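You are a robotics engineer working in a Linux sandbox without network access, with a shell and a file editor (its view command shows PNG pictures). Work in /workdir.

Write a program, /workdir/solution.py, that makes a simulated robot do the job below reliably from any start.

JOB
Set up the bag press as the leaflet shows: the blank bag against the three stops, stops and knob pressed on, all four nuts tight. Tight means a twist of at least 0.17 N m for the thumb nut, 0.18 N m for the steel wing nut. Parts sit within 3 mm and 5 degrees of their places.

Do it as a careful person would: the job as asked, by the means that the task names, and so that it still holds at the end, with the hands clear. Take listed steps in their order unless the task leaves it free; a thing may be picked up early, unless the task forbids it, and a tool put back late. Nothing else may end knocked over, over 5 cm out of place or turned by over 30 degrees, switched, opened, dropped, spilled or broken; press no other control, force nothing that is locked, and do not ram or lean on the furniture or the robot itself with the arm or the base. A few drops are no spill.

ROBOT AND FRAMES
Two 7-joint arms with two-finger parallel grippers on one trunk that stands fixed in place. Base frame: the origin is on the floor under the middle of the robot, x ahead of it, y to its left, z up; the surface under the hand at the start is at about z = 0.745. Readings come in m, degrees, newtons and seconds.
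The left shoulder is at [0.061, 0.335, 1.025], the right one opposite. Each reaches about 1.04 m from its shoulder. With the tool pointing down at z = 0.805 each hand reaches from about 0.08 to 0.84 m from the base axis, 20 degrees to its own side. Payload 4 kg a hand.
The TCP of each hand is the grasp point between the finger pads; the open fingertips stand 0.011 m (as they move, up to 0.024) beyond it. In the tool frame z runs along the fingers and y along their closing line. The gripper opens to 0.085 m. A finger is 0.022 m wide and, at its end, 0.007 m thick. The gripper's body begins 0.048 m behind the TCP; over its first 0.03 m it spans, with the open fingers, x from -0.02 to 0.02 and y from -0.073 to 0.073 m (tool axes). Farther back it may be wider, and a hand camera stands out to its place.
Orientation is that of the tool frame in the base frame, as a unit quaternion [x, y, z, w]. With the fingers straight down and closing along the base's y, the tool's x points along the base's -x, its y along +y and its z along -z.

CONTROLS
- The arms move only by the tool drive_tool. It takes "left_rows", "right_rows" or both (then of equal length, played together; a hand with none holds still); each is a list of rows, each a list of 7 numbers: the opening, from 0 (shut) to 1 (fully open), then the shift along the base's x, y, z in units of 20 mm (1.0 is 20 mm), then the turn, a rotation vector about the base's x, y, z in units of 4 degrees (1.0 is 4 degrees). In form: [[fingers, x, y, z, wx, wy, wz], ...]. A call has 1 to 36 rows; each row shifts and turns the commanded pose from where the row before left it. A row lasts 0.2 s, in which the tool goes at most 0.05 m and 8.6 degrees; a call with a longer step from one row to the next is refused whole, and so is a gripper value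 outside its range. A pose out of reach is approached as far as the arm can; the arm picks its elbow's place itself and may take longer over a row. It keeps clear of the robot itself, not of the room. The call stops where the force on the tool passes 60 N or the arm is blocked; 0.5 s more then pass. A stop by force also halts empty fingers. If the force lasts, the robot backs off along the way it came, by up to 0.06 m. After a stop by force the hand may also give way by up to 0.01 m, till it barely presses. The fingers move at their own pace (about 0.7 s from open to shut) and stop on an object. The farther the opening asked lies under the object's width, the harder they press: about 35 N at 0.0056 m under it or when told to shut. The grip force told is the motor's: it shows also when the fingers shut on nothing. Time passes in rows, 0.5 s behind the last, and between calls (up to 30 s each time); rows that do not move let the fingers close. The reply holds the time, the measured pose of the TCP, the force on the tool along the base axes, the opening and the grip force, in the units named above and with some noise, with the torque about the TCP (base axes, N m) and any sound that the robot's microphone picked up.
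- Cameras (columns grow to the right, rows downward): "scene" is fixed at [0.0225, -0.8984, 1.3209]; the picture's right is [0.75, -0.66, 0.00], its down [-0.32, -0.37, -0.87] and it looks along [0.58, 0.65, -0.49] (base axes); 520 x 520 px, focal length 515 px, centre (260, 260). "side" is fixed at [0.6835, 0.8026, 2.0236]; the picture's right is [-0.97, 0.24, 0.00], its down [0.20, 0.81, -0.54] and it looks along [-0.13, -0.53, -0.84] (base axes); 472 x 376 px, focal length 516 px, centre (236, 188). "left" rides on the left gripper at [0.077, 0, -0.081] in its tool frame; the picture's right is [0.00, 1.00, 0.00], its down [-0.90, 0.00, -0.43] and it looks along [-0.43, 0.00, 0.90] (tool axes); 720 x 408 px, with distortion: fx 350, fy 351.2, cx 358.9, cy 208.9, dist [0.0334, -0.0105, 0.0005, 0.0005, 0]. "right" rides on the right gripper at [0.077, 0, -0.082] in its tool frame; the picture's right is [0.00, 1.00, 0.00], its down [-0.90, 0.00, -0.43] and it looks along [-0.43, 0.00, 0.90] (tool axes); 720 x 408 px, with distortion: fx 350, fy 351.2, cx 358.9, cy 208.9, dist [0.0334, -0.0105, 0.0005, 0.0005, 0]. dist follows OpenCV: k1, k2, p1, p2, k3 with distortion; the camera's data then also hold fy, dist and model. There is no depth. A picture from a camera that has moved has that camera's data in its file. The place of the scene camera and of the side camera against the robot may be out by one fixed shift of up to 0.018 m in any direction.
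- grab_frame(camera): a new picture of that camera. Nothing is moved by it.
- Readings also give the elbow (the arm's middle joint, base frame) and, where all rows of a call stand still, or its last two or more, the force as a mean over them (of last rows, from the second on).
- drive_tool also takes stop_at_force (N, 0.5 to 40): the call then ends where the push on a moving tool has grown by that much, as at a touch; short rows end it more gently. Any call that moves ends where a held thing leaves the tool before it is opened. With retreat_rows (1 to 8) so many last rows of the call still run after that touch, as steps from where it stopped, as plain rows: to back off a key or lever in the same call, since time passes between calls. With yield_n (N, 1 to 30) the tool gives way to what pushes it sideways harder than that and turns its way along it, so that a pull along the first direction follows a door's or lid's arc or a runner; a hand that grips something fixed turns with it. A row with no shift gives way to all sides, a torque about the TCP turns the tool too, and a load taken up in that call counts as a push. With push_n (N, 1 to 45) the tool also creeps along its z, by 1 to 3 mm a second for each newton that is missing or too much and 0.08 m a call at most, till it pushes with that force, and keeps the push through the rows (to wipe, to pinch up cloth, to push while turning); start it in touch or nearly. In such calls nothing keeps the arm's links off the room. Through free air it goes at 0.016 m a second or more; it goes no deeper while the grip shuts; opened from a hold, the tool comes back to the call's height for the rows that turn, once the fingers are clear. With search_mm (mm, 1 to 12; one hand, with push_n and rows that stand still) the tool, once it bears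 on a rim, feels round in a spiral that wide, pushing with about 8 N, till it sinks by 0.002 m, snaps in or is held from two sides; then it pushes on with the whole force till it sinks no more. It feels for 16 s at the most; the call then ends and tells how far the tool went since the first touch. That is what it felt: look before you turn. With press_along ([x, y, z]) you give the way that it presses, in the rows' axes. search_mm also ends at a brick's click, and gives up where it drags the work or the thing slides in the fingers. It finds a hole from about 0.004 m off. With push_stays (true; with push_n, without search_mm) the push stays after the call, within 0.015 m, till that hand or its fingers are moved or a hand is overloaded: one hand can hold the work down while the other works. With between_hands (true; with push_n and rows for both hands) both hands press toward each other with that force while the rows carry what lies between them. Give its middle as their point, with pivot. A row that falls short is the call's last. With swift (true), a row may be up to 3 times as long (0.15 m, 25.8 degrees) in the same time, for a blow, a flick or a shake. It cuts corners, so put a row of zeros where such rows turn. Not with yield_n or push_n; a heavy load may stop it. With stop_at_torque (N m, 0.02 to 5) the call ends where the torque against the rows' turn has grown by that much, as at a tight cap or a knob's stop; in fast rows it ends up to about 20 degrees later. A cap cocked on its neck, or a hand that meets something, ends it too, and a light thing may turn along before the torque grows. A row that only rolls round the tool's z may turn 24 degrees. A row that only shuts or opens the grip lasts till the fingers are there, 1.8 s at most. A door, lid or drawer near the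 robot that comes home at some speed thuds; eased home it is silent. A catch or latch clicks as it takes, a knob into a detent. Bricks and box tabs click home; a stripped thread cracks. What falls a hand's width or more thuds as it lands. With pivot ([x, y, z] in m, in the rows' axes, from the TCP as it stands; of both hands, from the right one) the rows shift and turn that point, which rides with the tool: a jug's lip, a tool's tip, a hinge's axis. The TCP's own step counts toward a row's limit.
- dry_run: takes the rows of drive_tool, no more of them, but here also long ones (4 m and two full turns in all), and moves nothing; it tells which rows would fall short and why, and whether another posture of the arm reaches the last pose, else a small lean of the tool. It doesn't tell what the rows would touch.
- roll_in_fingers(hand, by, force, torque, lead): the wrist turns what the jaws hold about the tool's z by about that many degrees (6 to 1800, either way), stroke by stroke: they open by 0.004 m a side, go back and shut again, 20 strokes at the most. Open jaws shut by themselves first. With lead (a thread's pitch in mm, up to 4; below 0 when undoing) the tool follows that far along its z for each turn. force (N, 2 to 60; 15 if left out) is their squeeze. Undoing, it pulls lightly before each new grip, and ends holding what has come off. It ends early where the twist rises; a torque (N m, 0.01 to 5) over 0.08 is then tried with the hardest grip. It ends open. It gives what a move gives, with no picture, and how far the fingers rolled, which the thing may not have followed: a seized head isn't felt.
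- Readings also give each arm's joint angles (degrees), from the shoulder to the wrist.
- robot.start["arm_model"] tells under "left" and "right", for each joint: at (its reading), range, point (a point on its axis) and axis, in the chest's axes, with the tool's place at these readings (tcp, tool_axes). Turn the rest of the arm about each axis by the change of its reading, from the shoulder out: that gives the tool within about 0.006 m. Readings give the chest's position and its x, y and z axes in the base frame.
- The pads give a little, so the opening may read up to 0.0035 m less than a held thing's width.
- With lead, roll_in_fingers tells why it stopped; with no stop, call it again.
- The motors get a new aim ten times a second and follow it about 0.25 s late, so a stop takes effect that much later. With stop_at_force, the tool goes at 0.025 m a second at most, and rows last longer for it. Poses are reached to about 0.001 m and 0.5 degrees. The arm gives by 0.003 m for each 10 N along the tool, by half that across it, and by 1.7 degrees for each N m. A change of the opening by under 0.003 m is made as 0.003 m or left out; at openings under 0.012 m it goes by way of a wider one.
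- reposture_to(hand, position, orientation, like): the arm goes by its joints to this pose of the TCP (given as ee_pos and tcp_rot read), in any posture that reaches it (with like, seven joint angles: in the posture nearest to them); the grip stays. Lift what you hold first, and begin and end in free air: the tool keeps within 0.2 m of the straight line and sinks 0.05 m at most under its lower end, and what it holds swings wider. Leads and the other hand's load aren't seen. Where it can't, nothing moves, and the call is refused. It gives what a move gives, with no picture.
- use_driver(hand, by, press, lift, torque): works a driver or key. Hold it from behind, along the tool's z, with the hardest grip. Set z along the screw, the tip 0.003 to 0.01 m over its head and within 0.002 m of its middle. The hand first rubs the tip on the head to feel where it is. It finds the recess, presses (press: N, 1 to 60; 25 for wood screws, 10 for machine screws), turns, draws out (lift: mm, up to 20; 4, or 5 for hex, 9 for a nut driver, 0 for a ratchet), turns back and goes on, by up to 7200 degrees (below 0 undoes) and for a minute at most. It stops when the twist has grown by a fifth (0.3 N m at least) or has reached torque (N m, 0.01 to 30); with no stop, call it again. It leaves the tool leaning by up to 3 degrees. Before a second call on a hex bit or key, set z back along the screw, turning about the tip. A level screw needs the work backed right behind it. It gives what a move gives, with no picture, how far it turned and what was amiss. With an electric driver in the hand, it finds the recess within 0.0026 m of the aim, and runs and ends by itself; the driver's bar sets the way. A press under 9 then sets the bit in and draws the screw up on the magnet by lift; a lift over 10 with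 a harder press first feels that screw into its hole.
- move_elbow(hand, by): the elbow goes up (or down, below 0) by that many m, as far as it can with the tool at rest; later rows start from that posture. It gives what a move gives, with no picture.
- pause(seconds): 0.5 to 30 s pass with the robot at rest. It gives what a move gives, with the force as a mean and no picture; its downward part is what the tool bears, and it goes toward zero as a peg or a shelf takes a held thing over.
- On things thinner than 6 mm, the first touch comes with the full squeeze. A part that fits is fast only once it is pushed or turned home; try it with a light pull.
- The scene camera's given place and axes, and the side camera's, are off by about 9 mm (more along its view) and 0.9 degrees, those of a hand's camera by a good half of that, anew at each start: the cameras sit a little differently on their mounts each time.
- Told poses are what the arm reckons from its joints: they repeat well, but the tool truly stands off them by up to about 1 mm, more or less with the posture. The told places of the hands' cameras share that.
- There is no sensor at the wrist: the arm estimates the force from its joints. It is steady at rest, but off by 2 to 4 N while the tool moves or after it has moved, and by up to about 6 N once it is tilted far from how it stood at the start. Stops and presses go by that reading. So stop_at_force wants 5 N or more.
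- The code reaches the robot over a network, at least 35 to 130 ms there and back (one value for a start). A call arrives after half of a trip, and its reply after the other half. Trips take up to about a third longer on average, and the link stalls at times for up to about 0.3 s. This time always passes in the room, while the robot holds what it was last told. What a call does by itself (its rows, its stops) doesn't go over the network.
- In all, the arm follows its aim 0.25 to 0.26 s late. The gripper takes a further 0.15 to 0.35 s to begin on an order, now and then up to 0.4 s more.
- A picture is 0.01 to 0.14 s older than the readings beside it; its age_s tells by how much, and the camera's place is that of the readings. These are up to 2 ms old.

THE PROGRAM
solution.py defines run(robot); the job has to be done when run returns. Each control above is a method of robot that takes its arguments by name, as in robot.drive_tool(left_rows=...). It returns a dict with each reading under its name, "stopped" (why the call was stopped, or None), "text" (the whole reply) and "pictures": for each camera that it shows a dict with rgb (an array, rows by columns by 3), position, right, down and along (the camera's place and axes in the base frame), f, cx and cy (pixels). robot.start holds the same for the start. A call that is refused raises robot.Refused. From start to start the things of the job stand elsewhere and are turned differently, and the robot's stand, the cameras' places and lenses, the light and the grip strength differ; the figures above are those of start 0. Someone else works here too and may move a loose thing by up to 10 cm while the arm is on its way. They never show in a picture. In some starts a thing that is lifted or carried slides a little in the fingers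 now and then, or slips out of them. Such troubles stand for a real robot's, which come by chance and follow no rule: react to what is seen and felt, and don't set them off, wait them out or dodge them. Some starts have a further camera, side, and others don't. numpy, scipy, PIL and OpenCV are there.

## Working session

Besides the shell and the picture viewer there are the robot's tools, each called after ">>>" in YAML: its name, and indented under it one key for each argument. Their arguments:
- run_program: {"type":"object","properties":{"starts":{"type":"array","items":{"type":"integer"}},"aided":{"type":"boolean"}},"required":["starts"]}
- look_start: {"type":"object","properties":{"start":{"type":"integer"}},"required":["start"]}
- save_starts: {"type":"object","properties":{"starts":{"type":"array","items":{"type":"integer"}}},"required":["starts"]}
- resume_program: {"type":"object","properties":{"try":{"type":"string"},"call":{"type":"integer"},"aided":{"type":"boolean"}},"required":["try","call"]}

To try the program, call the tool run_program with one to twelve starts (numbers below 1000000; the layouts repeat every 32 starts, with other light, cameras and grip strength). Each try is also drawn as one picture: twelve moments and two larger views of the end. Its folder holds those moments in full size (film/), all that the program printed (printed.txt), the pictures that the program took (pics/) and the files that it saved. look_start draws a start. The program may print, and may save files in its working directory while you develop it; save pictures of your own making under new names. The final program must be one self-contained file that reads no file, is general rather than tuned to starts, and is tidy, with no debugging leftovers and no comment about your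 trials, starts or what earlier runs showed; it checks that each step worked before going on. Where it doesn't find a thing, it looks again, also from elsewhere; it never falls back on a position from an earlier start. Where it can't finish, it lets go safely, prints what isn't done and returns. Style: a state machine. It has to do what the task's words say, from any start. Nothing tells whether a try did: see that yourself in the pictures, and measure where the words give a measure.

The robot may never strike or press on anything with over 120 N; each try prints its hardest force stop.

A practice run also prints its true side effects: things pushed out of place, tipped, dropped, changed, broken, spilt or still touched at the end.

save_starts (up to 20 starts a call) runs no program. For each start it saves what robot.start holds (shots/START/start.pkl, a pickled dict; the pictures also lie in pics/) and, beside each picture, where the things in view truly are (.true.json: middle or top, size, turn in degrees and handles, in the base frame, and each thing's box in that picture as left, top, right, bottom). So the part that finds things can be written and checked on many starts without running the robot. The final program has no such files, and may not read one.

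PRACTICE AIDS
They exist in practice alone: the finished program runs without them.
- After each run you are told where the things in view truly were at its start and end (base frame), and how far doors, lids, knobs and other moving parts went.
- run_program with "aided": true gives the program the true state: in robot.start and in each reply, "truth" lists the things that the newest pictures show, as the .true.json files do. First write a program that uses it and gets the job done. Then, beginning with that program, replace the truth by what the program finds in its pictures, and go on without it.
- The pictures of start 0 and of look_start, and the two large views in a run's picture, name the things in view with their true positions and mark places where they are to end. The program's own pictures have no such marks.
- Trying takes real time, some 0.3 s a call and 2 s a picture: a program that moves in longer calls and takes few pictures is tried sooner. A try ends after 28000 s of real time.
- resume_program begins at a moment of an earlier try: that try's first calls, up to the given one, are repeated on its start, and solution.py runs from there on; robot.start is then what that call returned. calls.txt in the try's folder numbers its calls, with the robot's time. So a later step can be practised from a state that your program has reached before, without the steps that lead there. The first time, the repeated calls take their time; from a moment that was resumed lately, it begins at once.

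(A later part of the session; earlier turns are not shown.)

```bash
cd /workdir; cat src/a_geom.py src/b_shapes.py src/b_things.py
```

```text
"""Sets up the bag press as its leaflet shows.

The program is a state machine.  Every state does one thing, checks the outcome
in the hand cameras' pictures or by touch, and names the state that follows.
Lengths are in metres and angles in degrees, unless a name says otherwise.
"""
import copy
import dataclasses
import functools
import itertools

import cv2
import numpy as np
from scipy import fft, sparse
from scipy.sparse.csgraph import connected_components
from scipy.sparse.linalg import spsolve
from scipy.spatial import ConvexHull
from scipy.spatial.distance import cdist
from scipy.spatial.transform import Rotation

MM = 1e-3
X, Y, Z = np.eye(3)
MAT_THICKNESS, PLATE_THICKNESS = 9 * MM, 18 * MM
BENCH_LEVEL = 0.745
MAT_LEVEL = BENCH_LEVEL + MAT_THICKNESS
PLATE_LEVEL = MAT_LEVEL + PLATE_THICKNESS


# ---------------------------------------------------------------- poses

def unit(v):
    return v / np.maximum(np.linalg.norm(v, axis=-1, keepdims=True), 1e-12)


def turn(axis, degrees):
    return Rotation.from_rotvec(np.radians(degrees) * np.asarray(axis, float)).as_matrix()


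def rotation_vector(matrix):
    return Rotation.from_matrix(matrix).as_rotvec(degrees=True)


def wrap(degrees, period=360.0):
    return (degrees + period / 2) % period - period / 2


def heading(v):
    return float(np.degrees(np.arctan2(v[1], v[0])))


def angle_between(a, b):
    return float(np.degrees(np.arccos(np.clip(unit(a) @ unit(b), -1, 1))))


def ramp(value, low, high):
    return np.clip((value - low) / (high - low), 0, 1)


class Pose:
    """A rigid motion; `a @ b` chains two of them and `a(points)` maps points."""

    def __init__(self, p=(0, 0, 0), R=np.eye(3)):
        self.p, self.R = np.array(p, float), np.array(R, float)

    def __matmul__(self, other):
        return Pose(self(other.p), self.R @ other.R)

    def __call__(self, points):
        return np.asarray(points, float) @ self.R.T + self.p

    @property
    def inv(self):
        return Pose(-self.p @ self.R, self.R.T)

    @property
    def yaw(self):
        return heading(self.R[:, 0])

    @property
    def tilt(self):
        return angle_between(self.R[:, 2], Z)

    def shifted(self, by):
        return Pose(self.p + by, self.R)

    def raised(self, by):
        return self.shifted(by * Z)

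    def turned(self, R, about):
        return Pose(about + R @ (self.p - about), R @ self.R)


def placed(x=0.0, y=0.0, z=0.0, yaw=0.0):
    return Pose((x, y, z), turn(Z, yaw))


# ---------------------------------------------------------------- shapes

def box(x0, x1, y0, y1, z0, z1):
    return np.array(list(itertools.product((x0, x1), (y0, y1), (z0, z1))), float)


def lathe(profile, at=(0, 0), sides=24, axes=(0, 1, 2)):
    """Corners of a turned body; the profile lists (radius, height)."""
    a = (np.arange(sides) + 0.5) * 2 * np.pi / sides
    points = np.zeros((len(profile) * sides, 3))
    points[:, axes] = np.vstack([np.c_[at[0] + r * np.cos(a), at[1] + r * np.sin(a), np.full(sides, h)]
                                 for r, h in profile])
    return points


def slab(outline, y0, y1):
    """Corners of a plate whose outline is drawn in x and z."""
    return np.array([(x, y, z) for x, z in outline for y in (y0, y1)], float)


def disc(centre, normal, radius):
    return np.array(centre, float) * MM, np.array(normal, float), radius * MM


class Shape:
    """A union of convex pieces (corners in mm) whose edges are rounded by the fillet, with round marks on its faces."""

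    def __init__(self, pieces, marks=(), step=1.5, fillet=0.0):
        self.pieces = [np.asarray(p) * MM for p in pieces]
        self.marks, self.fillet = marks, fillet * MM
        self.corners = np.vstack(self.pieces)
        self.centre = (self.corners.min(0) + self.corners.max(0)) / 2
        self.radius = np.linalg.norm(self.corners - self.centre, axis=1).max()
        self.boxes = np.array([np.c_[p.min(0), p.max(0)].ravel() for p in self.pieces])
        hulls = [ConvexHull(p) for p in self.pieces]
        self.planes = [np.unique(h.equations.round(7), axis=0) for h in hulls]
        rows = [row for h in hulls for row in self._creases(h, step * MM)]
        rows = np.array(rows)
        rows = rows[self._is_crease(rows[:, :3], rows[:, 3:6], rows[:, 6:9])]
        rings = [row for mark in marks for row in self._ring(*mark)]
        self.is_mark = np.arange(len(rows) + len(rings)) >= len(rows)
        rows = np.vstack([rows] + rings)
        self.points, self.tangents, self.n1, self.n2 = (rows[:, i:i + 3] for i in (0, 3, 6, 9))
        self.weights = rows[:, 12] / (step * MM)
        self.smooth = ((self.n1 * self.n2).sum(1) > np.cos(np.radians(35))) & ~self.is_mark

    @staticmethod
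    def _creases(hull, step):
        for i, (face, neighbours) in enumerate(zip(hull.simplices, hull.neighbors)):
            for k, j in enumerate(neighbours):
                n1, n2 = hull.equations[i, :3], hull.equations[j, :3]
                if j > i and n1 @ n2 < 0.9999:
                    a, b = hull.points[np.delete(face, k)]
                    length = np.linalg.norm(b - a)
                    count = max(1, round(length / step))
                    for s in (np.arange(count) + 0.5) / count:
                        yield np.r_[a + s * (b - a), (b - a) / length, n1, n2, length / count]

    def _is_crease(self, points, tangents, normals):
        """Drops edges that are buried, or are mere seams between two pieces."""
        across = np.cross(tangents, normals)
        filled = np.zeros(len(points))
        for a in np.radians(np.arange(7.5, 360, 15)):
            filled += self.contains(points + 0.1 * MM * (np.cos(a) * normals + np.sin(a) * across))
        owners = sum((points @ p[:, :3].T + p[:, 3]).max(1) < 0.02 * MM for p in self.planes)
        return (owners == 1) | ((filled != 12) & (filled != 24))

    @staticmethod
    def _ring(centre, normal, radius):
        u = unit(np.cross(normal, (0.6, 0.7, 0.4)))
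        v = np.cross(normal, u)
        for a in np.arange(16) * np.pi / 8:
            out = np.cos(a) * u + np.sin(a) * v
            yield np.r_[centre + radius * out, np.cross(normal, out), normal, normal, 1.5 * MM]

    def gaps(self, points):
        """About how far the points lie outside; below zero inside."""
        return np.min([(points @ p[:, :3].T + p[:, 3]).max(1) for p in self.planes], 0)

    def contains(self, points, margin=0.0):
        return self.gaps(points) < margin

    def hides(self, points, eye, margin=-0.05 * MM):
        """Which of the points this shape hides from the eye (both in its own frame)."""
        hidden = np.zeros(len(points), bool)
        for p in self.planes:
            here = points @ p[:, :3].T + p[:, 3] - margin
            rate = p[:, :3] @ eye + p[:, 3] - margin - here
            t = -here / np.where(np.abs(rate) < 1e-12, 1e-12, rate)
            enter = np.where(rate < 0, t, 0).max(1)
            leave = np.where(rate >= 0, t, 1).min(1)
            hidden |= np.maximum(enter, 0) < np.minimum(leave, 1)
        return hidden

    def visible(self, eye):
        """The edge points that show as edges from the eye: their indices, and where on the fillet they show."""
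        sight = unit(eye - self.points)
        a, b = (sight * self.n1).sum(1), (sight * self.n2).sum(1)
        shown = np.flatnonzero(np.where(self.smooth, a * b < 0, np.maximum(a, b) > np.where(self.is_mark, 0.3, 0.02)))
        shown = shown[~self.hides(self.points[shown], eye)]
        n1, n2, a, b = self.n1[shown], self.n2[shown], a[shown, None], b[shown, None]
        outward = unit(np.where(a * b < 0, np.abs(b) * n1 + np.abs(a) * n2, n1 + n2))
        return shown, self.points[shown] + self.fillet * (outward - (n1 + n2) / (1 + (n1 * n2).sum(1, keepdims=True)))


# ---------------------------------------------------------------- pictures

EDGE_CONTRAST = 0.06


def slope_field(image, covered):
    """Edge strength from 0 to 1, with twice the edge's direction as its phase."""
    image = np.log(image.astype(np.float32) + 20)
    square = -((cv2.Sobel(image, -1, 0, 1, scale=0.25) + 1j * cv2.Sobel(image, -1, 1, 0, scale=0.25)) ** 2).mean(2)
    return square / (np.abs(square) + (2 * EDGE_CONTRAST) ** 2) * cv2.erode(covered.astype(np.float32), np.ones((3, 3)))


class View:
    """A picture with its camera; `mount` corrects the camera's told place and `grey` its colour cast."""

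    def __init__(self, picture, mount=Pose(), grey=np.ones(3)):
        axes = np.array([picture["right"], picture["down"], picture["along"]], float).T
        self.told = Pose(picture["position"], Rotation.from_matrix(axes).as_matrix())
        self.pose = self.told @ mount
        self.rgb = np.ascontiguousarray(picture["rgb"])
        self.focal = np.array([picture["f"], picture.get("fy", picture["f"])])
        self.middle = np.array([picture["cx"], picture["cy"]])
        self.dist = np.array(picture.get("dist", np.zeros(5)), float)
        self.size = np.array(self.rgb.shape[1::-1])
        self.smooth = cv2.GaussianBlur(self.rgb.astype(np.float32), (0, 0), 0.7)
        self.grey = grey
        self.blockers, self.surfaces, self.tones = [], [], {}
        self.slopes = functools.cache(self._slopes)

    def _slopes(self):
        field = slope_field(self.smooth, np.ones(self.rgb.shape[:2]))
        return np.dstack([field.real, field.imag]).astype(np.float32)

    def project(self, points):
        local = (np.asarray(points, float) - self.pose.p) @ self.pose.R
        depth = np.maximum(local[..., 2], 1e-3)
        x, y = np.clip(local[..., 0] / depth, -2, 2), np.clip(local[..., 1] / depth, -2, 2)
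        k1, k2, p1, p2, _ = self.dist
        r2 = np.minimum(x * x + y * y, 3)
        gain = 1 + k1 * r2 + k2 * r2 * r2
        return np.stack([x * gain + 2 * p1 * x * y + p2 * (r2 + 2 * x * x),
                         y * gain + 2 * p2 * x * y + p1 * (r2 + 2 * y * y)], -1) * self.focal + self.middle

    def normalised(self, pixels):
        K = np.array([[self.focal[0], 0, self.middle[0]], [0, self.focal[1], self.middle[1]], [0, 0, 1]])
        return cv2.undistortPoints(np.array(pixels, float).reshape(-1, 1, 2), K, self.dist).reshape(-1, 2)

    def on_level(self, pixels, z):
        n = self.normalised(pixels)
        rays = np.c_[n, np.ones(len(n))] @ self.pose.R.T
        return self.pose.p + rays * ((z - self.pose.p[2]) / np.minimum(rays[:, 2], -1e-3))[:, None]

    def within(self, pixels, border=3):
        return ((pixels > border) & (pixels < self.size - 1 - border)).all(-1)

    def among(self, things):
        """The same view, knowing that these things may stand in the way."""
        view = copy.copy(self)
        view.blockers = self.blockers + [(thing.shape, thing.pose, -0.3 * MM) for thing in things]
        view.__dict__.pop("open_area", None)
        return view

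    def hidden(self, points):
        hidden = np.zeros(len(points), bool)
        sight = unit(points - self.pose.p)
        for shape, pose, margin in self.blockers:
            offset = pose(shape.centre) - self.pose.p
            near = np.flatnonzero(offset @ offset - (sight @ offset) ** 2 < (shape.radius + MM) ** 2)
            if len(near):
                back = pose.inv
                hidden[near] |= shape.hides(back(points[near]), back(self.pose.p), margin)
        return hidden

    def sees(self, points, border=3):
        """Which points lie in the picture and behind none of the known things in the way."""
        return self.within(self.project(points), border) & ~self.hidden(points)

    def coarse_points(self, z):
        """Where the rays through every fourth pixel meet this level."""
        grid = np.stack(np.meshgrid(*(np.arange(1.5, n, 4) for n in self.size)), -1)
        return self.on_level(grid.reshape(-1, 2), z), grid.shape[:2]

    def open_area(self):
        """The pixels in which no known thing covers the bench."""
        points, shape = self.coarse_points(BENCH_LEVEL + 0.01)
        covered = cv2.dilate(self.hidden(points).reshape(shape).astype(np.uint8), np.ones((3, 3), np.uint8))
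        return 1 - cv2.resize(covered, tuple(self.size), interpolation=cv2.INTER_NEAREST)

    def sample(self, pixels, image=None):
        pixels = pixels.astype(np.float32)
        return cv2.remap(self.smooth if image is None else image, pixels[..., 0], pixels[..., 1],
                         cv2.INTER_LINEAR, borderMode=cv2.BORDER_REPLICATE)

    def surroundings(self):
        """The colour of the bare surface round each pixel: a median over the surface that the pixel shows."""
        small = cv2.resize(self.rgb, tuple(self.size // 4), interpolation=cv2.INTER_AREA)
        surface = np.zeros(small.shape[:2], int)
        for number, thing in enumerate(self.surfaces, 1):
            points = thing.pose.inv(self.coarse_points(thing.pose.p[2] - 0.1 * MM)[0])
            surface[thing.shape.contains(points).reshape(surface.shape)] = number
        neutral = (np.indices(surface.shape).sum(0) % 2 * 255).astype(np.uint8)[..., None]
        around = small.copy()
        for number in np.unique(surface):
            counted = (surface == number) & (self.open_area[::4, ::4] > 0)
            around[surface == number] = cv2.medianBlur(np.where(counted[..., None], small, neutral), 31)[surface == number]
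        return cv2.resize(around, tuple(self.size), interpolation=cv2.INTER_NEAREST)

    def likeness(self, tone):
        """How much each pixel looks like this colour, from 0 to 1."""
        if not self.tones:
            r, g, b = (self.smooth / self.grey + 6).astype(np.float32).transpose(2, 0, 1)
            top, low = np.maximum(np.maximum(r, g), b), np.minimum(np.minimum(r, g), b)
            around = (self.surroundings() / self.grey + 6).astype(np.float32)
            lift = top / around.max(2)
            plain = ramp(low / top, 0.74, 0.86)
            paler = ramp(low / top - around.min(2) / around.max(2), 0.08, 0.18)
            cooler = ramp(b / r * around[..., 0] / around[..., 2], 1.035, 1.09)
            neutral = np.maximum(paler, cooler)
            white = plain * np.maximum(ramp(lift, 1.15, 1.35), neutral * ramp(lift, 0.75, 1))
            shade = (r + g + b) / around.sum(2)
            black = ramp(low / top, 0.62, 0.76) * np.maximum(ramp(shade, 0.75, 0.55), neutral * ramp(shade, 1, 0.85))
            self.tones.update(
                yellow=ramp((np.minimum(r, g) - b) / top, 0.3, 0.42),
                orange=ramp((r - b) / r, 0.58, 0.7) * ramp((r - g) / r, 0.2, 0.3) * ramp((g - b) / r, 0.1, 0.2),
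                red=ramp((r - g) / r, 0.27, 0.38) * ramp((g - b) / r, 0.2, 0.1),
                green=ramp((g - r) / g, 0.08, 0.18),
                blue=ramp((b - r) / b, 0.16, 0.3) * ramp((b - g) / b, 0.02, 0.1),
                wood=ramp((r - b) / r, 0.12, 0.24) * ramp((r - g) / r, 0.02, 0.08),
                steel=np.maximum(np.maximum(white, plain * neutral), 0.5 * black), black=black, white=white, plain=plain)
        return self.tones[tone]

    def silhouette(self, shape, pose, origin, size):
< truncated lines 335-403 >
...- pixels) * normals).sum(1) for a in np.eye(3)], 1) / 1e-5
                rates.append(np.c_[rate @ axes, np.cross(points - centre, rate) @ axes])
                offsets.append(offset)
                weights.append(shape.weights[index] * contrast ** 2 / (contrast ** 2 + EDGE_CONTRAST ** 2))
        if not rates:
            break
        J, offset, weight = np.vstack(rates), np.concatenate(offsets), np.concatenate(weights)
        strayed = np.r_[(centre - anchor(shape.centre)) @ axes, np.radians(rotation_vector(pose.R @ anchor.R.T)) @ axes]
        step = np.zeros(6)
        for scale in reach * np.array([0.7, 0.4, 0.25, 0.25]):
            w = weight / (1 + ((offset - J @ step) / scale) ** 2) ** 2
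            step = np.linalg.solve(J.T @ (J * w[:, None]) + np.diag(stiffness), J.T @ (w * offset) - stiffness * strayed)
        pose = pose.turned(Rotation.from_rotvec(axes @ step[3:]).as_matrix(), centre).shifted(axes @ step[:3])
    return pose


# ---------------------------------------------------------------- the things, measured in mm

def pin(x, y, radius, top, foot=0.0, taper=1.2):
    return lathe([(radius, foot), (radius, top - 2.8), (radius - taper, top)], (x, y), 16)


def trough(length, width, height, inner_length, inner_width, y=0.0):
    a, b, c, d = length / 2, width / 2, inner_length / 2, inner_width / 2
    return [box(-a, a, y - b, y - d, 0, height), box(-a, a, y + d, y + b, 0, height),
            box(-a, -c, y - d, y + d, 0, height), box(c, a, y - d, y + d, 0, height)]


def bores(places, bottom, top, radius):
    return [disc((x, y, z), normal, radius) for x, y in places for z, normal in ((top, Z), (bottom, -Z))]


# The plate's frame lies in the middle of its top: x to the robot's right, y away from the robot.
STOP_PINS = [(-135, 1.3), (-122, -68.2), (122, -68.2)]
REST_PLACES = [(-83, -103.7), (83, -103.7)]
HINGE_STUDS = [(-118, 121.8), (118, 121.8)]
SLOT_Y = -138
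PLATE_PINS = ([pin(x, y, 3, 9.2) for x, y in STOP_PINS]
              + [pin(x + dx, y, 2.55, 14.4) for x, y in REST_PLACES for dx in (-8, 8)]
              + [pin(x, y, 2.8, 40.2, taper=0.8) for x, y in HINGE_STUDS] + [pin(x, y + 17, 3, 27.8) for x, y in HINGE_STUDS])
PLATE_BODY = [box(-146, 146, -150.4, 150.4, -18, 0)] + trough(126, 22, 18, 114, 8.6, SLOT_Y)
PLATE_SHAPE = Shape(PLATE_BODY, step=3)
PINS_SHAPE = Shape(PLATE_PINS, step=2)
WHOLE_PLATE_SHAPE = Shape(PLATE_BODY + PLATE_PINS, step=3)

WING = [(6, 3.9), (14.5, 8.6), (19.7, 18), (17, 23), (10, 21), (5.7, 12)]
BAR_STUDS = [(-55, 8), (55, 8)]
BAR_PINS = [pin(x, y, 2.8, 44, 22, 0.8) for x, y in BAR_STUDS]
SCREEN_PINS = [pin(0, -85, 3, 29, 20)]

STOP_SHAPE = Shape([lathe([(9, 0), (9, 18)])], [disc((0, 0, 0), -Z, 3)], fillet=1.45)
REST_SHAPE = Shape([box(-16, 16, -8, 8, 0, 22), box(-16, 16, 8, 25, 0, 3)], bores([(-8, 0), (8, 0)], 0, 22, 2.9), fillet=0.2)
BLOCK_SHAPE = Shape([box(-11.9, 11.9, -11.8, 25.3, 0, 21), box(-11.9, 11.9, -21.2, -11.8, 0, 9.3),
                     box(-11.9, 11.9, -30.5, -21.2, 0, 21)], bores([(0, 0), (0, 17.3)], 0, 21, 3.4), fillet=0.3)
KEEPER_SHAPE = Shape([box(-11.8, 11.8, -30.6, 25.1, 0, 9)], bores([(0, 0), (0, 17.3)], 0, 9, 3.5), fillet=0.4)
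THUMB_NUT_SHAPE = Shape([lathe([(11.8, 5.2), (11.8, 16)]), lathe([(6, 0), (6, 5.2)])], bores([(0, 0)], 0, 16, 3.1))
JAW_SHAPE = Shape([box(-12, 12, -26, 14, 0, 8.3), box(-12, 12, 8.6, 14, -8.3, 0)], bores([(0, 0)], 0, 8.3, 3.3))
WING_NUT_SHAPE = Shape([lathe([(7.5, 0), (7.5, 12)]), slab(WING, -1.7, 1.7), slab([(-x, z) for x, z in WING], -1.7, 1.7)],
                       bores([(0, 0)], 0, 12, 3))
KNOB_SHAPE = Shape([lathe([(10, 12), (12, 14), (12, 23.7), (11.3, 25.3), (9.7, 26)]), lathe([(7, 0), (7, 12)])],
                   [disc((0, 0, 0), -Z, 3)])
BAR_SHAPE = Shape([box(-105, 105, 0, 16, 0, 22), box(-105, 105, -20, 0, 0, 3), box(-105, -101, -20, 0, 3, 12),
                   box(101, 105, -20, 0, 3, 12), lathe([(3, -129), (3, 129)], (8.3, 13.8), 16, (1, 2, 0))] + BAR_PINS, step=2.5)
SCREEN_SHAPE = Shape(trough(200, 190, 20, 160, 150) + [box(-80, 80, -75, 75, 0, 0.5)] + SCREEN_PINS, step=3)
SQUEEGEE_SHAPE = Shape([box(-55, 55, -8.6, 8.6, 26, 65.6), box(-56, 56, -3, 3, 0, 26)], step=2.5)
BAG_SHAPE = Shape([box(-145, 110, -57.5, 57.5, 0, 1), box(123, 145, -57.5, 57.5, 0, 1),
                   box(110, 123, -57.5, -27, 0, 1), box(110, 123, 27, 57.5, 0, 1)], step=3)
HOLDER_SHAPE = Shape(trough(128, 22, 17, 116, 8.4), step=2.5)
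BAG_STAND_SHAPE = Shape([box(-70, 70, -10.6, 10.6, 0, 21)], step=2.5)
MAT_SHAPE = Shape([box(-468.5, 468.5, -282.5, 282.5, -9, 0)], step=8)
LEAFLET_SHAPE = Shape([np.array([(x, y + dy, z) for x in (-210, 210) for y, z in ((0, 3), (148, 259)) for dy in (0, 1)])], step=6)
EASEL_SHAPE = Shape([np.array([(x, y, z) for x in (-210, 210) for y, z in ((-2, 0), (148, 260), (200, 260), (200, 0))])], step=6)

# The hand, in the tool's frame.
DOWN = np.diag([1.0, -1.0, -1.0])
FULL_OPENING = 0.085
CAMERA_PLACE = np.array([0.077, 0, -0.081])
SHOULDER = np.array([0.061, 0.335, 1.025])
UPPER_ARM, FOREARM, WRIST_BEHIND = 0.42, 0.3143, 0.3095
PALM = [(-19, 19, -42, 42, -100, -47), (-38, 38, -38, 38, -330, -98), (35, 101, -15, 15, -122, -80),
        (-55, -30, -15, 15, -122, -80), (35, 83, -50, 50, -165, -139), (-55, 55, -55, 55, -365, -255)]


def fingertip(opening):
    """How far the fingertips stand beyond the TCP."""
    return (np.sqrt(57.2 ** 2 - (opening / MM / 2 - 6.5) ** 2) - 33.0) * MM


def hand_boxes(opening, least=None):
    """Boxes (x0, x1, y0, y1, z0, z1) round the hand as it shuts from this opening to the least: fingers first."""
    least = opening if least is None else least
    f, g, tip = least / MM / 2, opening / MM / 2, fingertip(least) / MM
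    half = [(-7.5, 7.5, f, g + 6.5, tip - 38, tip), (-11, 11, f, g + 6.5, tip - 38, tip - 2),
            (-10, 10, g + 6.5, g + 13.5, tip - 38, tip - 6.5), (-19, 19, f - 2, g + 34, -100, tip - 36),
            (-14, 14, 0, max(68, g + 34), -100, tip - 62)]
    mirrored = [[b, (b[0], b[1], -b[3], -b[2], b[4], b[5])] for b in half]
    return np.array([b for pair in mirrored for b in pair] + PALM) * MM


def box_corners(boxes):
    return boxes[:, list(itertools.product((0, 1), (2, 3), (4, 5)))].reshape(-1, 3)


def box_gaps(points, boxes):
    """How far each point lies outside the nearest box."""
    points = points[..., None, :]
    outside = np.maximum(np.maximum(boxes[:, 0::2] - points, points - boxes[:, 1::2]), 0)
    return np.sqrt((outside * outside).sum(-1).min(-1))


@functools.cache
def pad_shape(opening_mm):
    """Both finger pads: a carrier with a layer of rubber on it."""
    g, tip = opening_mm / 2, fingertip(opening_mm * MM) / MM
    edge = [(6.35 + 4.65 * np.cos(a), tip - 4.65 + 4.65 * np.sin(a)) for a in np.linspace(0, np.pi / 2, 5)] + [(11, tip - 37.1)]
    edge += [(-x, z) for x, z in edge]
    return Shape([slab(edge, side * (g + inner), side * (g + outer))
                  for side in (1, -1) for inner, outer in ((0.1, 1.45), (1.65, 6.65))])


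@functools.cache
def finger_shape(opening_mm):
    """All of the fingers that the hand's own camera can see."""
    boxes = hand_boxes(opening_mm * MM)[4:8] / MM
    return Shape([p / MM for p in pad_shape(opening_mm).pieces] + [box(*b) for b in boxes], step=20)


# ---------------------------------------------------------------- kinds of things

ROUND = [placed(yaw=yaw) for yaw in range(0, 360, 15)]
TWO_WAYS = [Pose(), placed(yaw=180)]


class Kind:
    """A kind of thing: its shape, its pieces' colours, and the motions that leave it the same.

    A pinch is a way to grip it: the middle between the pads, the closing line, the width (mm) and a cost.
    The fingers may take it askew by one of its skews; it then swings square to them as it is lifted.
    """

    def __init__(self, name, shape, tones, pinches=(), same=(Pose(),), count=1, skews=(0,)):
        self.name, self.shape, self.pinches, self.same, self.count, self.skews = name, shape, pinches, same, count, skews
        self.tone = tones[0]
        self.spots = [(tone, *self._face_spots(piece))
                      for tone, piece in zip(itertools.chain(tones, itertools.repeat(tones[-1])), shape.pieces) if tone]

    def _face_spots(self, piece):
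        """Points spread over a piece's bare faces, with their normals."""
        hull, random = ConvexHull(piece), np.random.default_rng(0)
        a, b, c = piece[hull.simplices].transpose(1, 0, 2)
        area = np.linalg.norm(np.cross(b - a, c - a), axis=1)
        face = random.choice(len(area), int(np.clip(area.sum() / (8 * MM) ** 2, 6, 80)), p=area / area.sum())
        points = np.einsum("nk,nkd->nd", random.dirichlet((1, 1, 1), len(face)), piece[hull.simplices[face]])
        normals = hull.equations[face, :3]
        bare = ~self.shape.contains(points + 0.2 * MM * normals)
        for centre, _, radius in self.shape.marks:
            bare &= np.linalg.norm(points - centre, axis=1) > radius + MM
        return points[bare], normals[bare]

    def lying(self, downs, apart):
        """It on the level z = 0 with its middle over the origin, once for each distinct one of its own directions down."""
        found = []
        for down in downs:
            if all(angle_between(same.R @ down, -pose.R[2]) > apart for same in self.same for pose in found):
                R = Rotation.align_vectors([-Z], [down])[0].as_matrix()
                found.append(Pose(np.r_[-(R @ self.shape.centre)[:2], -(self.shape.corners @ R[2]).min()], R))
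        return found

    def restings(self):
        """The ways in which it stays lying on a level surface; upright comes first."""
        low, high = self.shape.corners.min(0), self.shape.corners.max(0)
        inside = low + (high - low) * np.random.default_rng(0).random((4000, 3))
        corners = self.shape.corners - inside[self.shape.contains(inside)].mean(0)
        downs = []
        for *down, height in sorted(np.unique(ConvexHull(corners).equations.round(6), axis=0), key=lambda plane: plane[2]):
            foot = self.lying([np.array(down)], 0)[0].R @ corners[corners @ down + height > -0.05 * MM].T
            if ConvexHull(foot[:2].T, qhull_options="QJ").equations[:, 2].max() < 0.03 * height:
                downs.append(np.array(down))
        return self.lying(downs, 9)

    def holds(self):
        return Grasps(self, False)

    def takes(self):
        return Grasps(self, True) if any(self.skews) else self.holds

    def leanings(self):
        """All the other ways in which it may lie when something props it up."""
        return self.lying(unit(np.random.default_rng(0).normal(size=(300, 3))), 24)


class Grasps:
    """All poses of the tool, in a thing's frame, at which the fingers hold one of its pinches, or else take it."""

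    def __init__(self, kind, taking):
        found = []
        for middle, axis, width, cost in kind.pinches:
            across, middle = Z if axis[2] == 0 else np.cross(axis, X), np.array(middle) * MM
            for side, angle, depth in itertools.product((1, -1), range(0, 360, 5), (0, 2.5, 5, 8, 11)):
                along = turn(axis, angle) @ -across
                tool = Pose(middle + (depth * MM - fingertip(width * MM)) * along, np.c_[np.cross(side * axis, along), side * axis, along])
                if box_gaps(tool.inv(kind.shape.points[::2]), hand_boxes((width + 4) * MM)).min() > 1.2 * MM:
                    for skew in kind.skews:
                        pose = tool.turned(turn(tool.R[:, 0], skew * taking), middle)
                        found.append((pose.p, pose.R, (width + abs(skew * taking) / 3) * MM, cost + 1.2 * ((depth - 9) / 9) ** 2 + abs(skew) / 6))
        self.p, self.R, self.width, self.cost = map(np.array, zip(*found))

    def __getitem__(self, index):
        return Pose(self.p[index], self.R[index])

    def at(self, poses):
        """The tool's places and rotations, by grasp and by pose of the thing."""
        p, R = np.array([pose.p for pose in poses]), np.array([pose.R for pose in poses])
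        return p + np.einsum("sij,gj->gsi", R, self.p), R @ self.R[:, None]


class Thing:
    def __init__(self, kind, pose, rating=0.0):
        self.kind, self.shape, self.pose, self.rating = kind, kind.shape, pose, rating
        self.base = self.in_hand = None
        self.evidence, self.troubles = 0.0, 0

    @property
    def place(self):
        return self.pose(self.shape.centre)

    @property
    def telling_line(self):
        """The line of sight that shows how it lies: the two ends of a stop differ only by a hole."""
        return self.pose.R[:, 2] if self.kind is STOP else Z


PLATE = Kind("plate", PLATE_SHAPE, ["green", "wood"])
PINS = Kind("plate's pins", PINS_SHAPE, [None])
MAT = Kind("mat", MAT_SHAPE, ["plain"])
LEAFLET = Kind("leaflet", LEAFLET_SHAPE, ["plain"])
EASEL = Kind("leaflet's easel", EASEL_SHAPE, [None])
HOLDER = Kind("holder", HOLDER_SHAPE, ["wood"])
BAG_STAND = Kind("bag's stand", BAG_STAND_SHAPE, ["wood"])
STOP = Kind("stop", STOP_SHAPE, ["yellow"], [((0, 0, 10), X, 18, 0)], ROUND, 3)
REST = Kind("rest", REST_SHAPE, ["white"], [((0, 0, 13), X, 32, 0), ((0, 0, 13), Y, 16, 0.2), ((0, 0, 11), Z, 22, 0.5)], count=2)
BLOCK = Kind("hinge block", BLOCK_SHAPE, ["blue"],
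             [((0, 6, 12), X, 24, 0), ((0, -2.5, 12), Y, 56, 0.6), ((0, 7, 10.5), Z, 21, 0.5)], count=2)
BAR = Kind("hinge bar", BAR_SHAPE, ["plain"], [((0, 8, 14), Y, 16, 0), ((0, 8, 11), Z, 22, 0.5)], skews=(0, -6, 6, -12, 12, -16, 16))
KEEPER = Kind("keeper", KEEPER_SHAPE, ["black"],
              [((0, 7, 4.5), X, 24, 0), ((0, -12, 4.5), X, 24, 0.5), ((0, -3, 4.5), Y, 56, 0.6), ((0, -3, 4.5), Z, 9, 0.5)],
              [Pose(), Pose((0, 0, 9 * MM), turn(Y, 180))], 2)
THUMB_NUT = Kind("thumb nut", THUMB_NUT_SHAPE, ["yellow"], [((0, 0, 10.6), X, 23.4, 0)], ROUND, 2)
BAG = Kind("bag", BAG_SHAPE, ["plain"], [((x, 47, 0.5), Z, 4, abs(x) / 150) for x in (-80, -40, 0, 40)], skews=(0, -4, 4, -8, 8))
SCREEN = Kind("screen", SCREEN_SHAPE, ["wood"] * 4 + ["green", None],
              [((-90, 0, 12), X, 20, 0), ((90, 0, 12), X, 20, 0), ((0, 85, 12), Y, 20, 0.3)])
JAW = Kind("jaw", JAW_SHAPE, ["red"], [((0, -2, 4.2), X, 24, 0), ((0, -6, 4.2), Y, 40, 0.6), ((0, -10, 4.2), Z, 8.3, 0.5)], count=2)
WING_NUT = Kind("wing nut", WING_NUT_SHAPE, ["steel"], [((0, 0, 8), Y, 15, 0), ((0, 0, 17), X, 39.4, 1)], TWO_WAYS, 2)
KNOB = Kind("knob", KNOB_SHAPE, ["black"], [((0, 0, 19), X, 24, 0)], ROUND)
SQUEEGEE = Kind("squeegee", SQUEEGEE_SHAPE, ["wood", "orange"],
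                [((0, 0, 55), Y, 17.2, 0), ((40, 0, 50), Y, 17.2, 0.7), ((25, 0, 32.8), Z, 65.6, 0.5)], TWO_WAYS)
SMALL_KINDS = [STOP, REST, BLOCK, KEEPER, THUMB_NUT, JAW, WING_NUT, KNOB]
LOOSE_KINDS = [BAG, SCREEN, SQUEEGEE, HOLDER, BAR] + SMALL_KINDS


def lookalikes(tone):
    return [kind for kind in SMALL_KINDS if kind.tone == tone or {kind.tone, tone} == {"white", "steel"}]
```

```bash
cd /workdir; sed -n 330,405p src/a_geom.py; cat src/c_arm.py
```

```text
                wood=ramp((r - b) / r, 0.12, 0.24) * ramp((r - g) / r, 0.02, 0.08),
                steel=np.maximum(np.maximum(white, plain * neutral), 0.5 * black), black=black, white=white, plain=plain)
        return self.tones[tone]

    def silhouette(self, shape, pose, origin, size):
        mask = np.zeros((size, size), np.float32)
        for piece in shape.pieces:
            pixels = np.round((self.project(pose(piece)) - origin) * 8).astype(np.int32)
            cv2.fillConvexPoly(mask, cv2.convexHull(pixels), 1, cv2.LINE_8, 3)
        return mask


# ---------------------------------------------------------------- fitting shapes to edges

def shown_edges(view, shape, pose):
    """The shape's visible edge points: indices, places, pixels and normals in the picture."""
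    index, points = shape.visible(pose.inv(view.pose.p))
    seen = view.sees(pose(points))
    index, points = index[seen], pose(points[seen])
    pixels = view.project(points)
    along = unit(view.project(points + 0.1 * MM * shape.tangents[index] @ pose.R.T) - pixels)
    return index, points, pixels, along[:, ::-1] * (1, -1)


def edge_offsets(view, pixels, normals, reach):
    """Looks across each expected edge: how far off the real one lies, and its contrast."""
    steps = np.arange(-reach - 1.5, reach + 1.6, 0.5)
    line = pixels[:, None] + steps[:, None] * normals[:, None]
    along = (normals[:, ::-1] * (1, -1))[:, None]
    profile = sum(view.sample(line + k * along) for k in (-1, 0, 1)) / 3
    slope = np.linalg.norm(profile[:, 2:] - profile[:, :-2], axis=2) / np.sqrt(3)
    slope /= profile.mean((1, 2))[:, None] + 20
    steps = steps[2:-2]
    before, mid, after = slope[:, :-2], slope[:, 1:-1], slope[:, 2:]
    merit = mid / (mid + EDGE_CONTRAST) * np.exp(-0.5 * (steps / reach) ** 2) * ((mid >= before) & (mid > after))
    row, best = np.arange(len(mid)), merit.argmax(1)
    before, mid, after = before[row, best], mid[row, best], after[row, best]
    fine = 0.25 * (after - before) / np.maximum(2 * mid - before - after, 1e-6)
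    return steps[best] + np.clip(fine, -0.25, 0.25), mid * (merit[row, best] > 0)


def edge_support(views, shape, pose):
    """How much of the shape's edges the pictures bear out, and how much of them they should show."""
    good = total = 0.0
    for view in views:
        index, _, pixels, normals = shown_edges(view, shape, pose)
        if len(index):
            offset, contrast = edge_offsets(view, pixels, normals, 2)
            merit = contrast ** 2 / (contrast ** 2 + (0.5 * EDGE_CONTRAST) ** 2) * np.exp(-0.5 * (offset / 0.8) ** 2)
            good += merit @ shape.weights[index]
            total += shape.weights[index].sum()
    return good, total


def edge_score(views, shape, pose):
    good, total = edge_support(views, shape, pose)
    return good / (total + 3)


def fit(views, shape, pose, slack, reaches=(6, 4, 3, 2, 2), axes=np.eye(3), anchor=None):
    """Moves the shape onto the edges in the pictures.

    `slack` tells how far it may stray from the anchor: mm along the three axes, degrees about them.
    """
    anchor = anchor or pose
    stiffness = 1 / (np.array(slack, float) * np.r_[[MM] * 3, [np.pi / 180] * 3]) ** 2
    for reach in reaches:
        centre = pose(shape.centre)
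        rates, offsets, weights = [], [], []
        for view in views:
            index, points, pixels, normals = shown_edges(view, shape, pose)
            if len(index):
                offset, contrast = edge_offsets(view, pixels, normals, reach)
                rate = np.stack([((view.project(points + 1e-5 * a) - pixels) * normals).sum(1) for a in np.eye(3)], 1) / 1e-5
                rates.append(np.c_[rate @ axes, np.cross(points - centre, rate) @ axes])
                offsets.append(offset)


# ---------------------------------------------------------------- the arms

def tool_rotation(yaw, lean=(0, 0, 0)):
    """The tool pointing down with its camera toward the yaw, then leant by a level rotation vector."""
    return Rotation.from_rotvec(lean, degrees=True).as_matrix() @ turn(Z, yaw) @ DOWN


def yaw_and_lean(R):
    lean = unit(np.cross(-Z, R[:, 2])) * angle_between(-Z, R[:, 2])
    return heading(Rotation.from_rotvec(lean, degrees=True).inv().apply(R[:, 0])), lean


def distance(a, b):
    """One figure for how far two poses lie apart: a degree counts as a millimetre."""
    return np.linalg.norm(a.p - b.p) + np.linalg.norm(rotation_vector(a.R @ b.R.T)) * MM


class Arm:
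    """One arm with its gripper and its camera."""

    def __init__(self, robot, side):
        self.robot, self.side = robot, side
        self.outward = -Y if side == "right" else Y
        self.shoulder = SHOULDER * (1, self.outward[1], 1)
        self.easy_spot = 0.75 * self.shoulder + 0.45 * X
        self.read(robot.start)
        self.aim, self.yaw = self.pose, yaw_and_lean(self.pose.R)[0]
        self.asked_opening = self.opening
        self.told_camera = self.pose.inv @ View(robot.start["pictures"][side]).told
        self.mount, self.grey = Pose(), np.ones(3)

    def read(self, reply):
        def value(name):
            return np.array(reply[f"{self.side}_{name}"], float)

        self.reply = reply
        self.pose = Pose(value("ee_pos"), Rotation.from_quat(value("tcp_rot")).as_matrix())
        self.opening, self.force, self.torque = float(value("opening")), value("contact_force"), value("ft_torque")
        self.elbow = value("elbow")

    def posture(self, p, R):
        """With the elbow upright: the wrist's distance from the shoulder, and its twist, bend and winding."""
        def signed(a, b, about):
            return np.degrees(np.arctan2((np.cross(a, b) * about).sum(-1), (a * b).sum(-1)))

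        along = R[..., 2]
        reach = p - WRIST_BEHIND * along - self.shoulder
        span = np.linalg.norm(reach, axis=-1, keepdims=True)
        elbow_axis = unit(np.cross(Z, reach))
        cosine = np.clip((span ** 2 + FOREARM ** 2 - UPPER_ARM ** 2) / (2 * span * FOREARM), -1, 1)
        forearm = (cosine * reach - np.sqrt(1 - cosine ** 2) * np.cross(reach, elbow_axis)) / span
        hinge = unit(np.cross(forearm, along))
        return span[..., 0], signed(elbow_axis, hinge, forearm), signed(forearm, along, hinge), signed(hinge, -R[..., 1], -along)

    def strain(self, p, R):
        """How awkward these poses are for the arm: 0 where it is at ease, infinite out of its reach."""
        span, twist, bend, wind = self.posture(p, R)
        strain = (ramp(span, 0.7, 0.726) + ramp(span, 0.3, 0.255) + 2 * ramp(bend, 22, 8) + ramp(bend, 100, 112)
                  + ramp(np.abs(twist), 60, 115) + 0.3 * ramp(np.abs(wind), 90, 155) + 2 * ramp(np.abs(wind), 155, 180))
        return np.where((span > 0.255) & (span < 0.726) & (bend < 112) & (np.abs(twist) < 115), strain, np.inf)

    def winding(self, pose, yaw):
        """How far the wrist is wound at this pose with this unwrapped yaw."""
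        plain = yaw - heading(pose.p - WRIST_BEHIND * pose.R[:, 2] - self.shoulder)
        return plain + np.clip(wrap(self.posture(pose.p, pose.R)[3] - plain), -60, 60)

    def course(self, waypoints, pace=0.045, swing=8.0):
        """Poses from the aim through the waypoints, a row apart, each with its unwrapped yaw."""
        here, yaw = self.aim, self.yaw
        steps = []
        for there in waypoints:
            lean = yaw_and_lean(here.R)[1]
            new_yaw, new_lean = yaw_and_lean(there.R)
            new_yaw = yaw + wrap(new_yaw - yaw)
            if np.linalg.norm(there.p - here.p) > 0.1 or abs(new_yaw - yaw) > 20:
                new_yaw -= 360 * round(self.winding(there, new_yaw) / 360)
            sweep = abs(new_yaw - yaw) + np.linalg.norm(new_lean - lean)
            count = int(np.ceil(max(np.linalg.norm(there.p - here.p) / pace, sweep / swing, 1e-6)))
            for s in np.arange(1, count + 1) / count:
                part_yaw = yaw + s * (new_yaw - yaw)
                steps.append((Pose(here.p + s * (there.p - here.p), tool_rotation(part_yaw, lean + s * (new_lean - lean))), part_yaw))
            here, yaw = there, new_yaw
        return steps

    def rows(self, poses):
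        return [[float(np.clip(self.asked_opening / FULL_OPENING, 0, 1)), *((b.p - a.p) / 0.02).tolist(),
                 *(rotation_vector(b.R @ a.R.T) / 4).tolist()] for a, b in zip([self.aim] + poses, poses)]

    def drive(self, rows, **options):
        self.read(self.robot.drive_tool(**{f"{self.side}_rows": rows}, **options))
        return self.reply["stopped"]

    def take_pose_as_aim(self):
        """After a call that ended elsewhere than planned: the last joint tells which way the wrist is wound."""
        self.aim, self.yaw = self.pose, yaw_and_lean(self.pose.R)[0]
        wound = -self.outward[1] * self.reply[f"{self.side}_joint angles"][6]
        self.yaw += 360 * round((wound - self.winding(self.pose, self.yaw)) / 360)

    def move(self, *waypoints, opening=None, pace=0.045, swing=8.0, **options):
        """Goes through the waypoints; tells whether nothing stopped it.  The aim follows the robot's commanded pose."""
        if opening is not None:
            self.asked_opening = opening
        steps = self.course(waypoints, pace, swing)
        for first in range(0, len(steps), 36):
            poses = [pose for pose, _ in steps[first:first + 36]]
            stopped = self.drive(self.rows(poses), **options)
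            if stopped and "row's line" in stopped and "stop_at_force" in options:
                along = unit(poses[-1].p - ([self.aim] + poses)[-2].p)
                self.aim = poses[-1].shifted(along * (along @ (self.pose.p - poses[-1].p)))
                return False
            if stopped or "now the measured one" in self.reply["text"]:
                self.take_pose_as_aim()
                return False
            self.aim, self.yaw = steps[first + len(poses) - 1]
        log_miss(self)  #DEV
        return True

    def trim(self):
        """In free air, takes up half of what the aim and the measured pose have drifted apart."""
        half_turn = Rotation.from_rotvec(rotation_vector(self.pose.R @ self.aim.R.T) / 2, degrees=True).as_matrix()
        self.aim = Pose((self.aim.p + self.pose.p) / 2, half_turn @ self.aim.R)

    def set_opening(self, opening):
        self.asked_opening = opening
        self.drive(self.rows([self.aim]))

    def let_go(self, opening):
        """Opens the fingers; tells the twist about the upright that they bore till then."""
        twist = self.torque[2]
        self.set_opening(opening)
        return twist - self.torque[2]

    def feel_down(self, force):
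        """Presses down, and feels round in a spiral where it bears on a rim."""
        self.drive(self.rows([self.aim] * 2), push_n=force, search_mm=4, press_along=[0, 0, -1])
        self.take_pose_as_aim()

    def raise_elbow(self):
        """Brings the elbow back upright if it has swung aside."""
        reach = self.pose.p - WRIST_BEHIND * self.pose.R[:, 2] - self.shoulder
        along = unit(reach)
        bulge = self.elbow - self.shoulder - along * (along @ (self.elbow - self.shoulder))
        upright = unit(Z - along * along[2]) * np.linalg.norm(bulge)
        if angle_between(bulge, upright) > 25 and upright[2] - bulge[2] > 0.012:
            self.read(self.robot.move_elbow(hand=self.side, by=float(upright[2] - bulge[2])))
            self.take_pose_as_aim()

    def unwind(self):
        """From free air, goes by its joints to an easy posture high over the bench."""
        home = Pose(self.shoulder + (0.36, 0, 0.09), DOWN)
        self.read(self.robot.reposture_to(hand=self.side, position=home.p.tolist(), like=[0, 15, 0, 85, 0, 80, 0],
                                          orientation=Rotation.from_matrix(home.R).as_quat().tolist()))
        self.aim, self.yaw = home, 0.0

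    def picture(self):
        return self.robot.grab_frame(camera=self.side)["pictures"][self.side]

    def view(self, picture, opening=None):
        view = View(picture, self.mount, self.grey)
        view.hand = view.told @ self.told_camera.inv
        view.blockers = [(finger_shape(round((opening or self.opening) / MM)), view.hand, 0.6 * MM)]
        return view

    def look(self):
        return self.view(self.picture())
```

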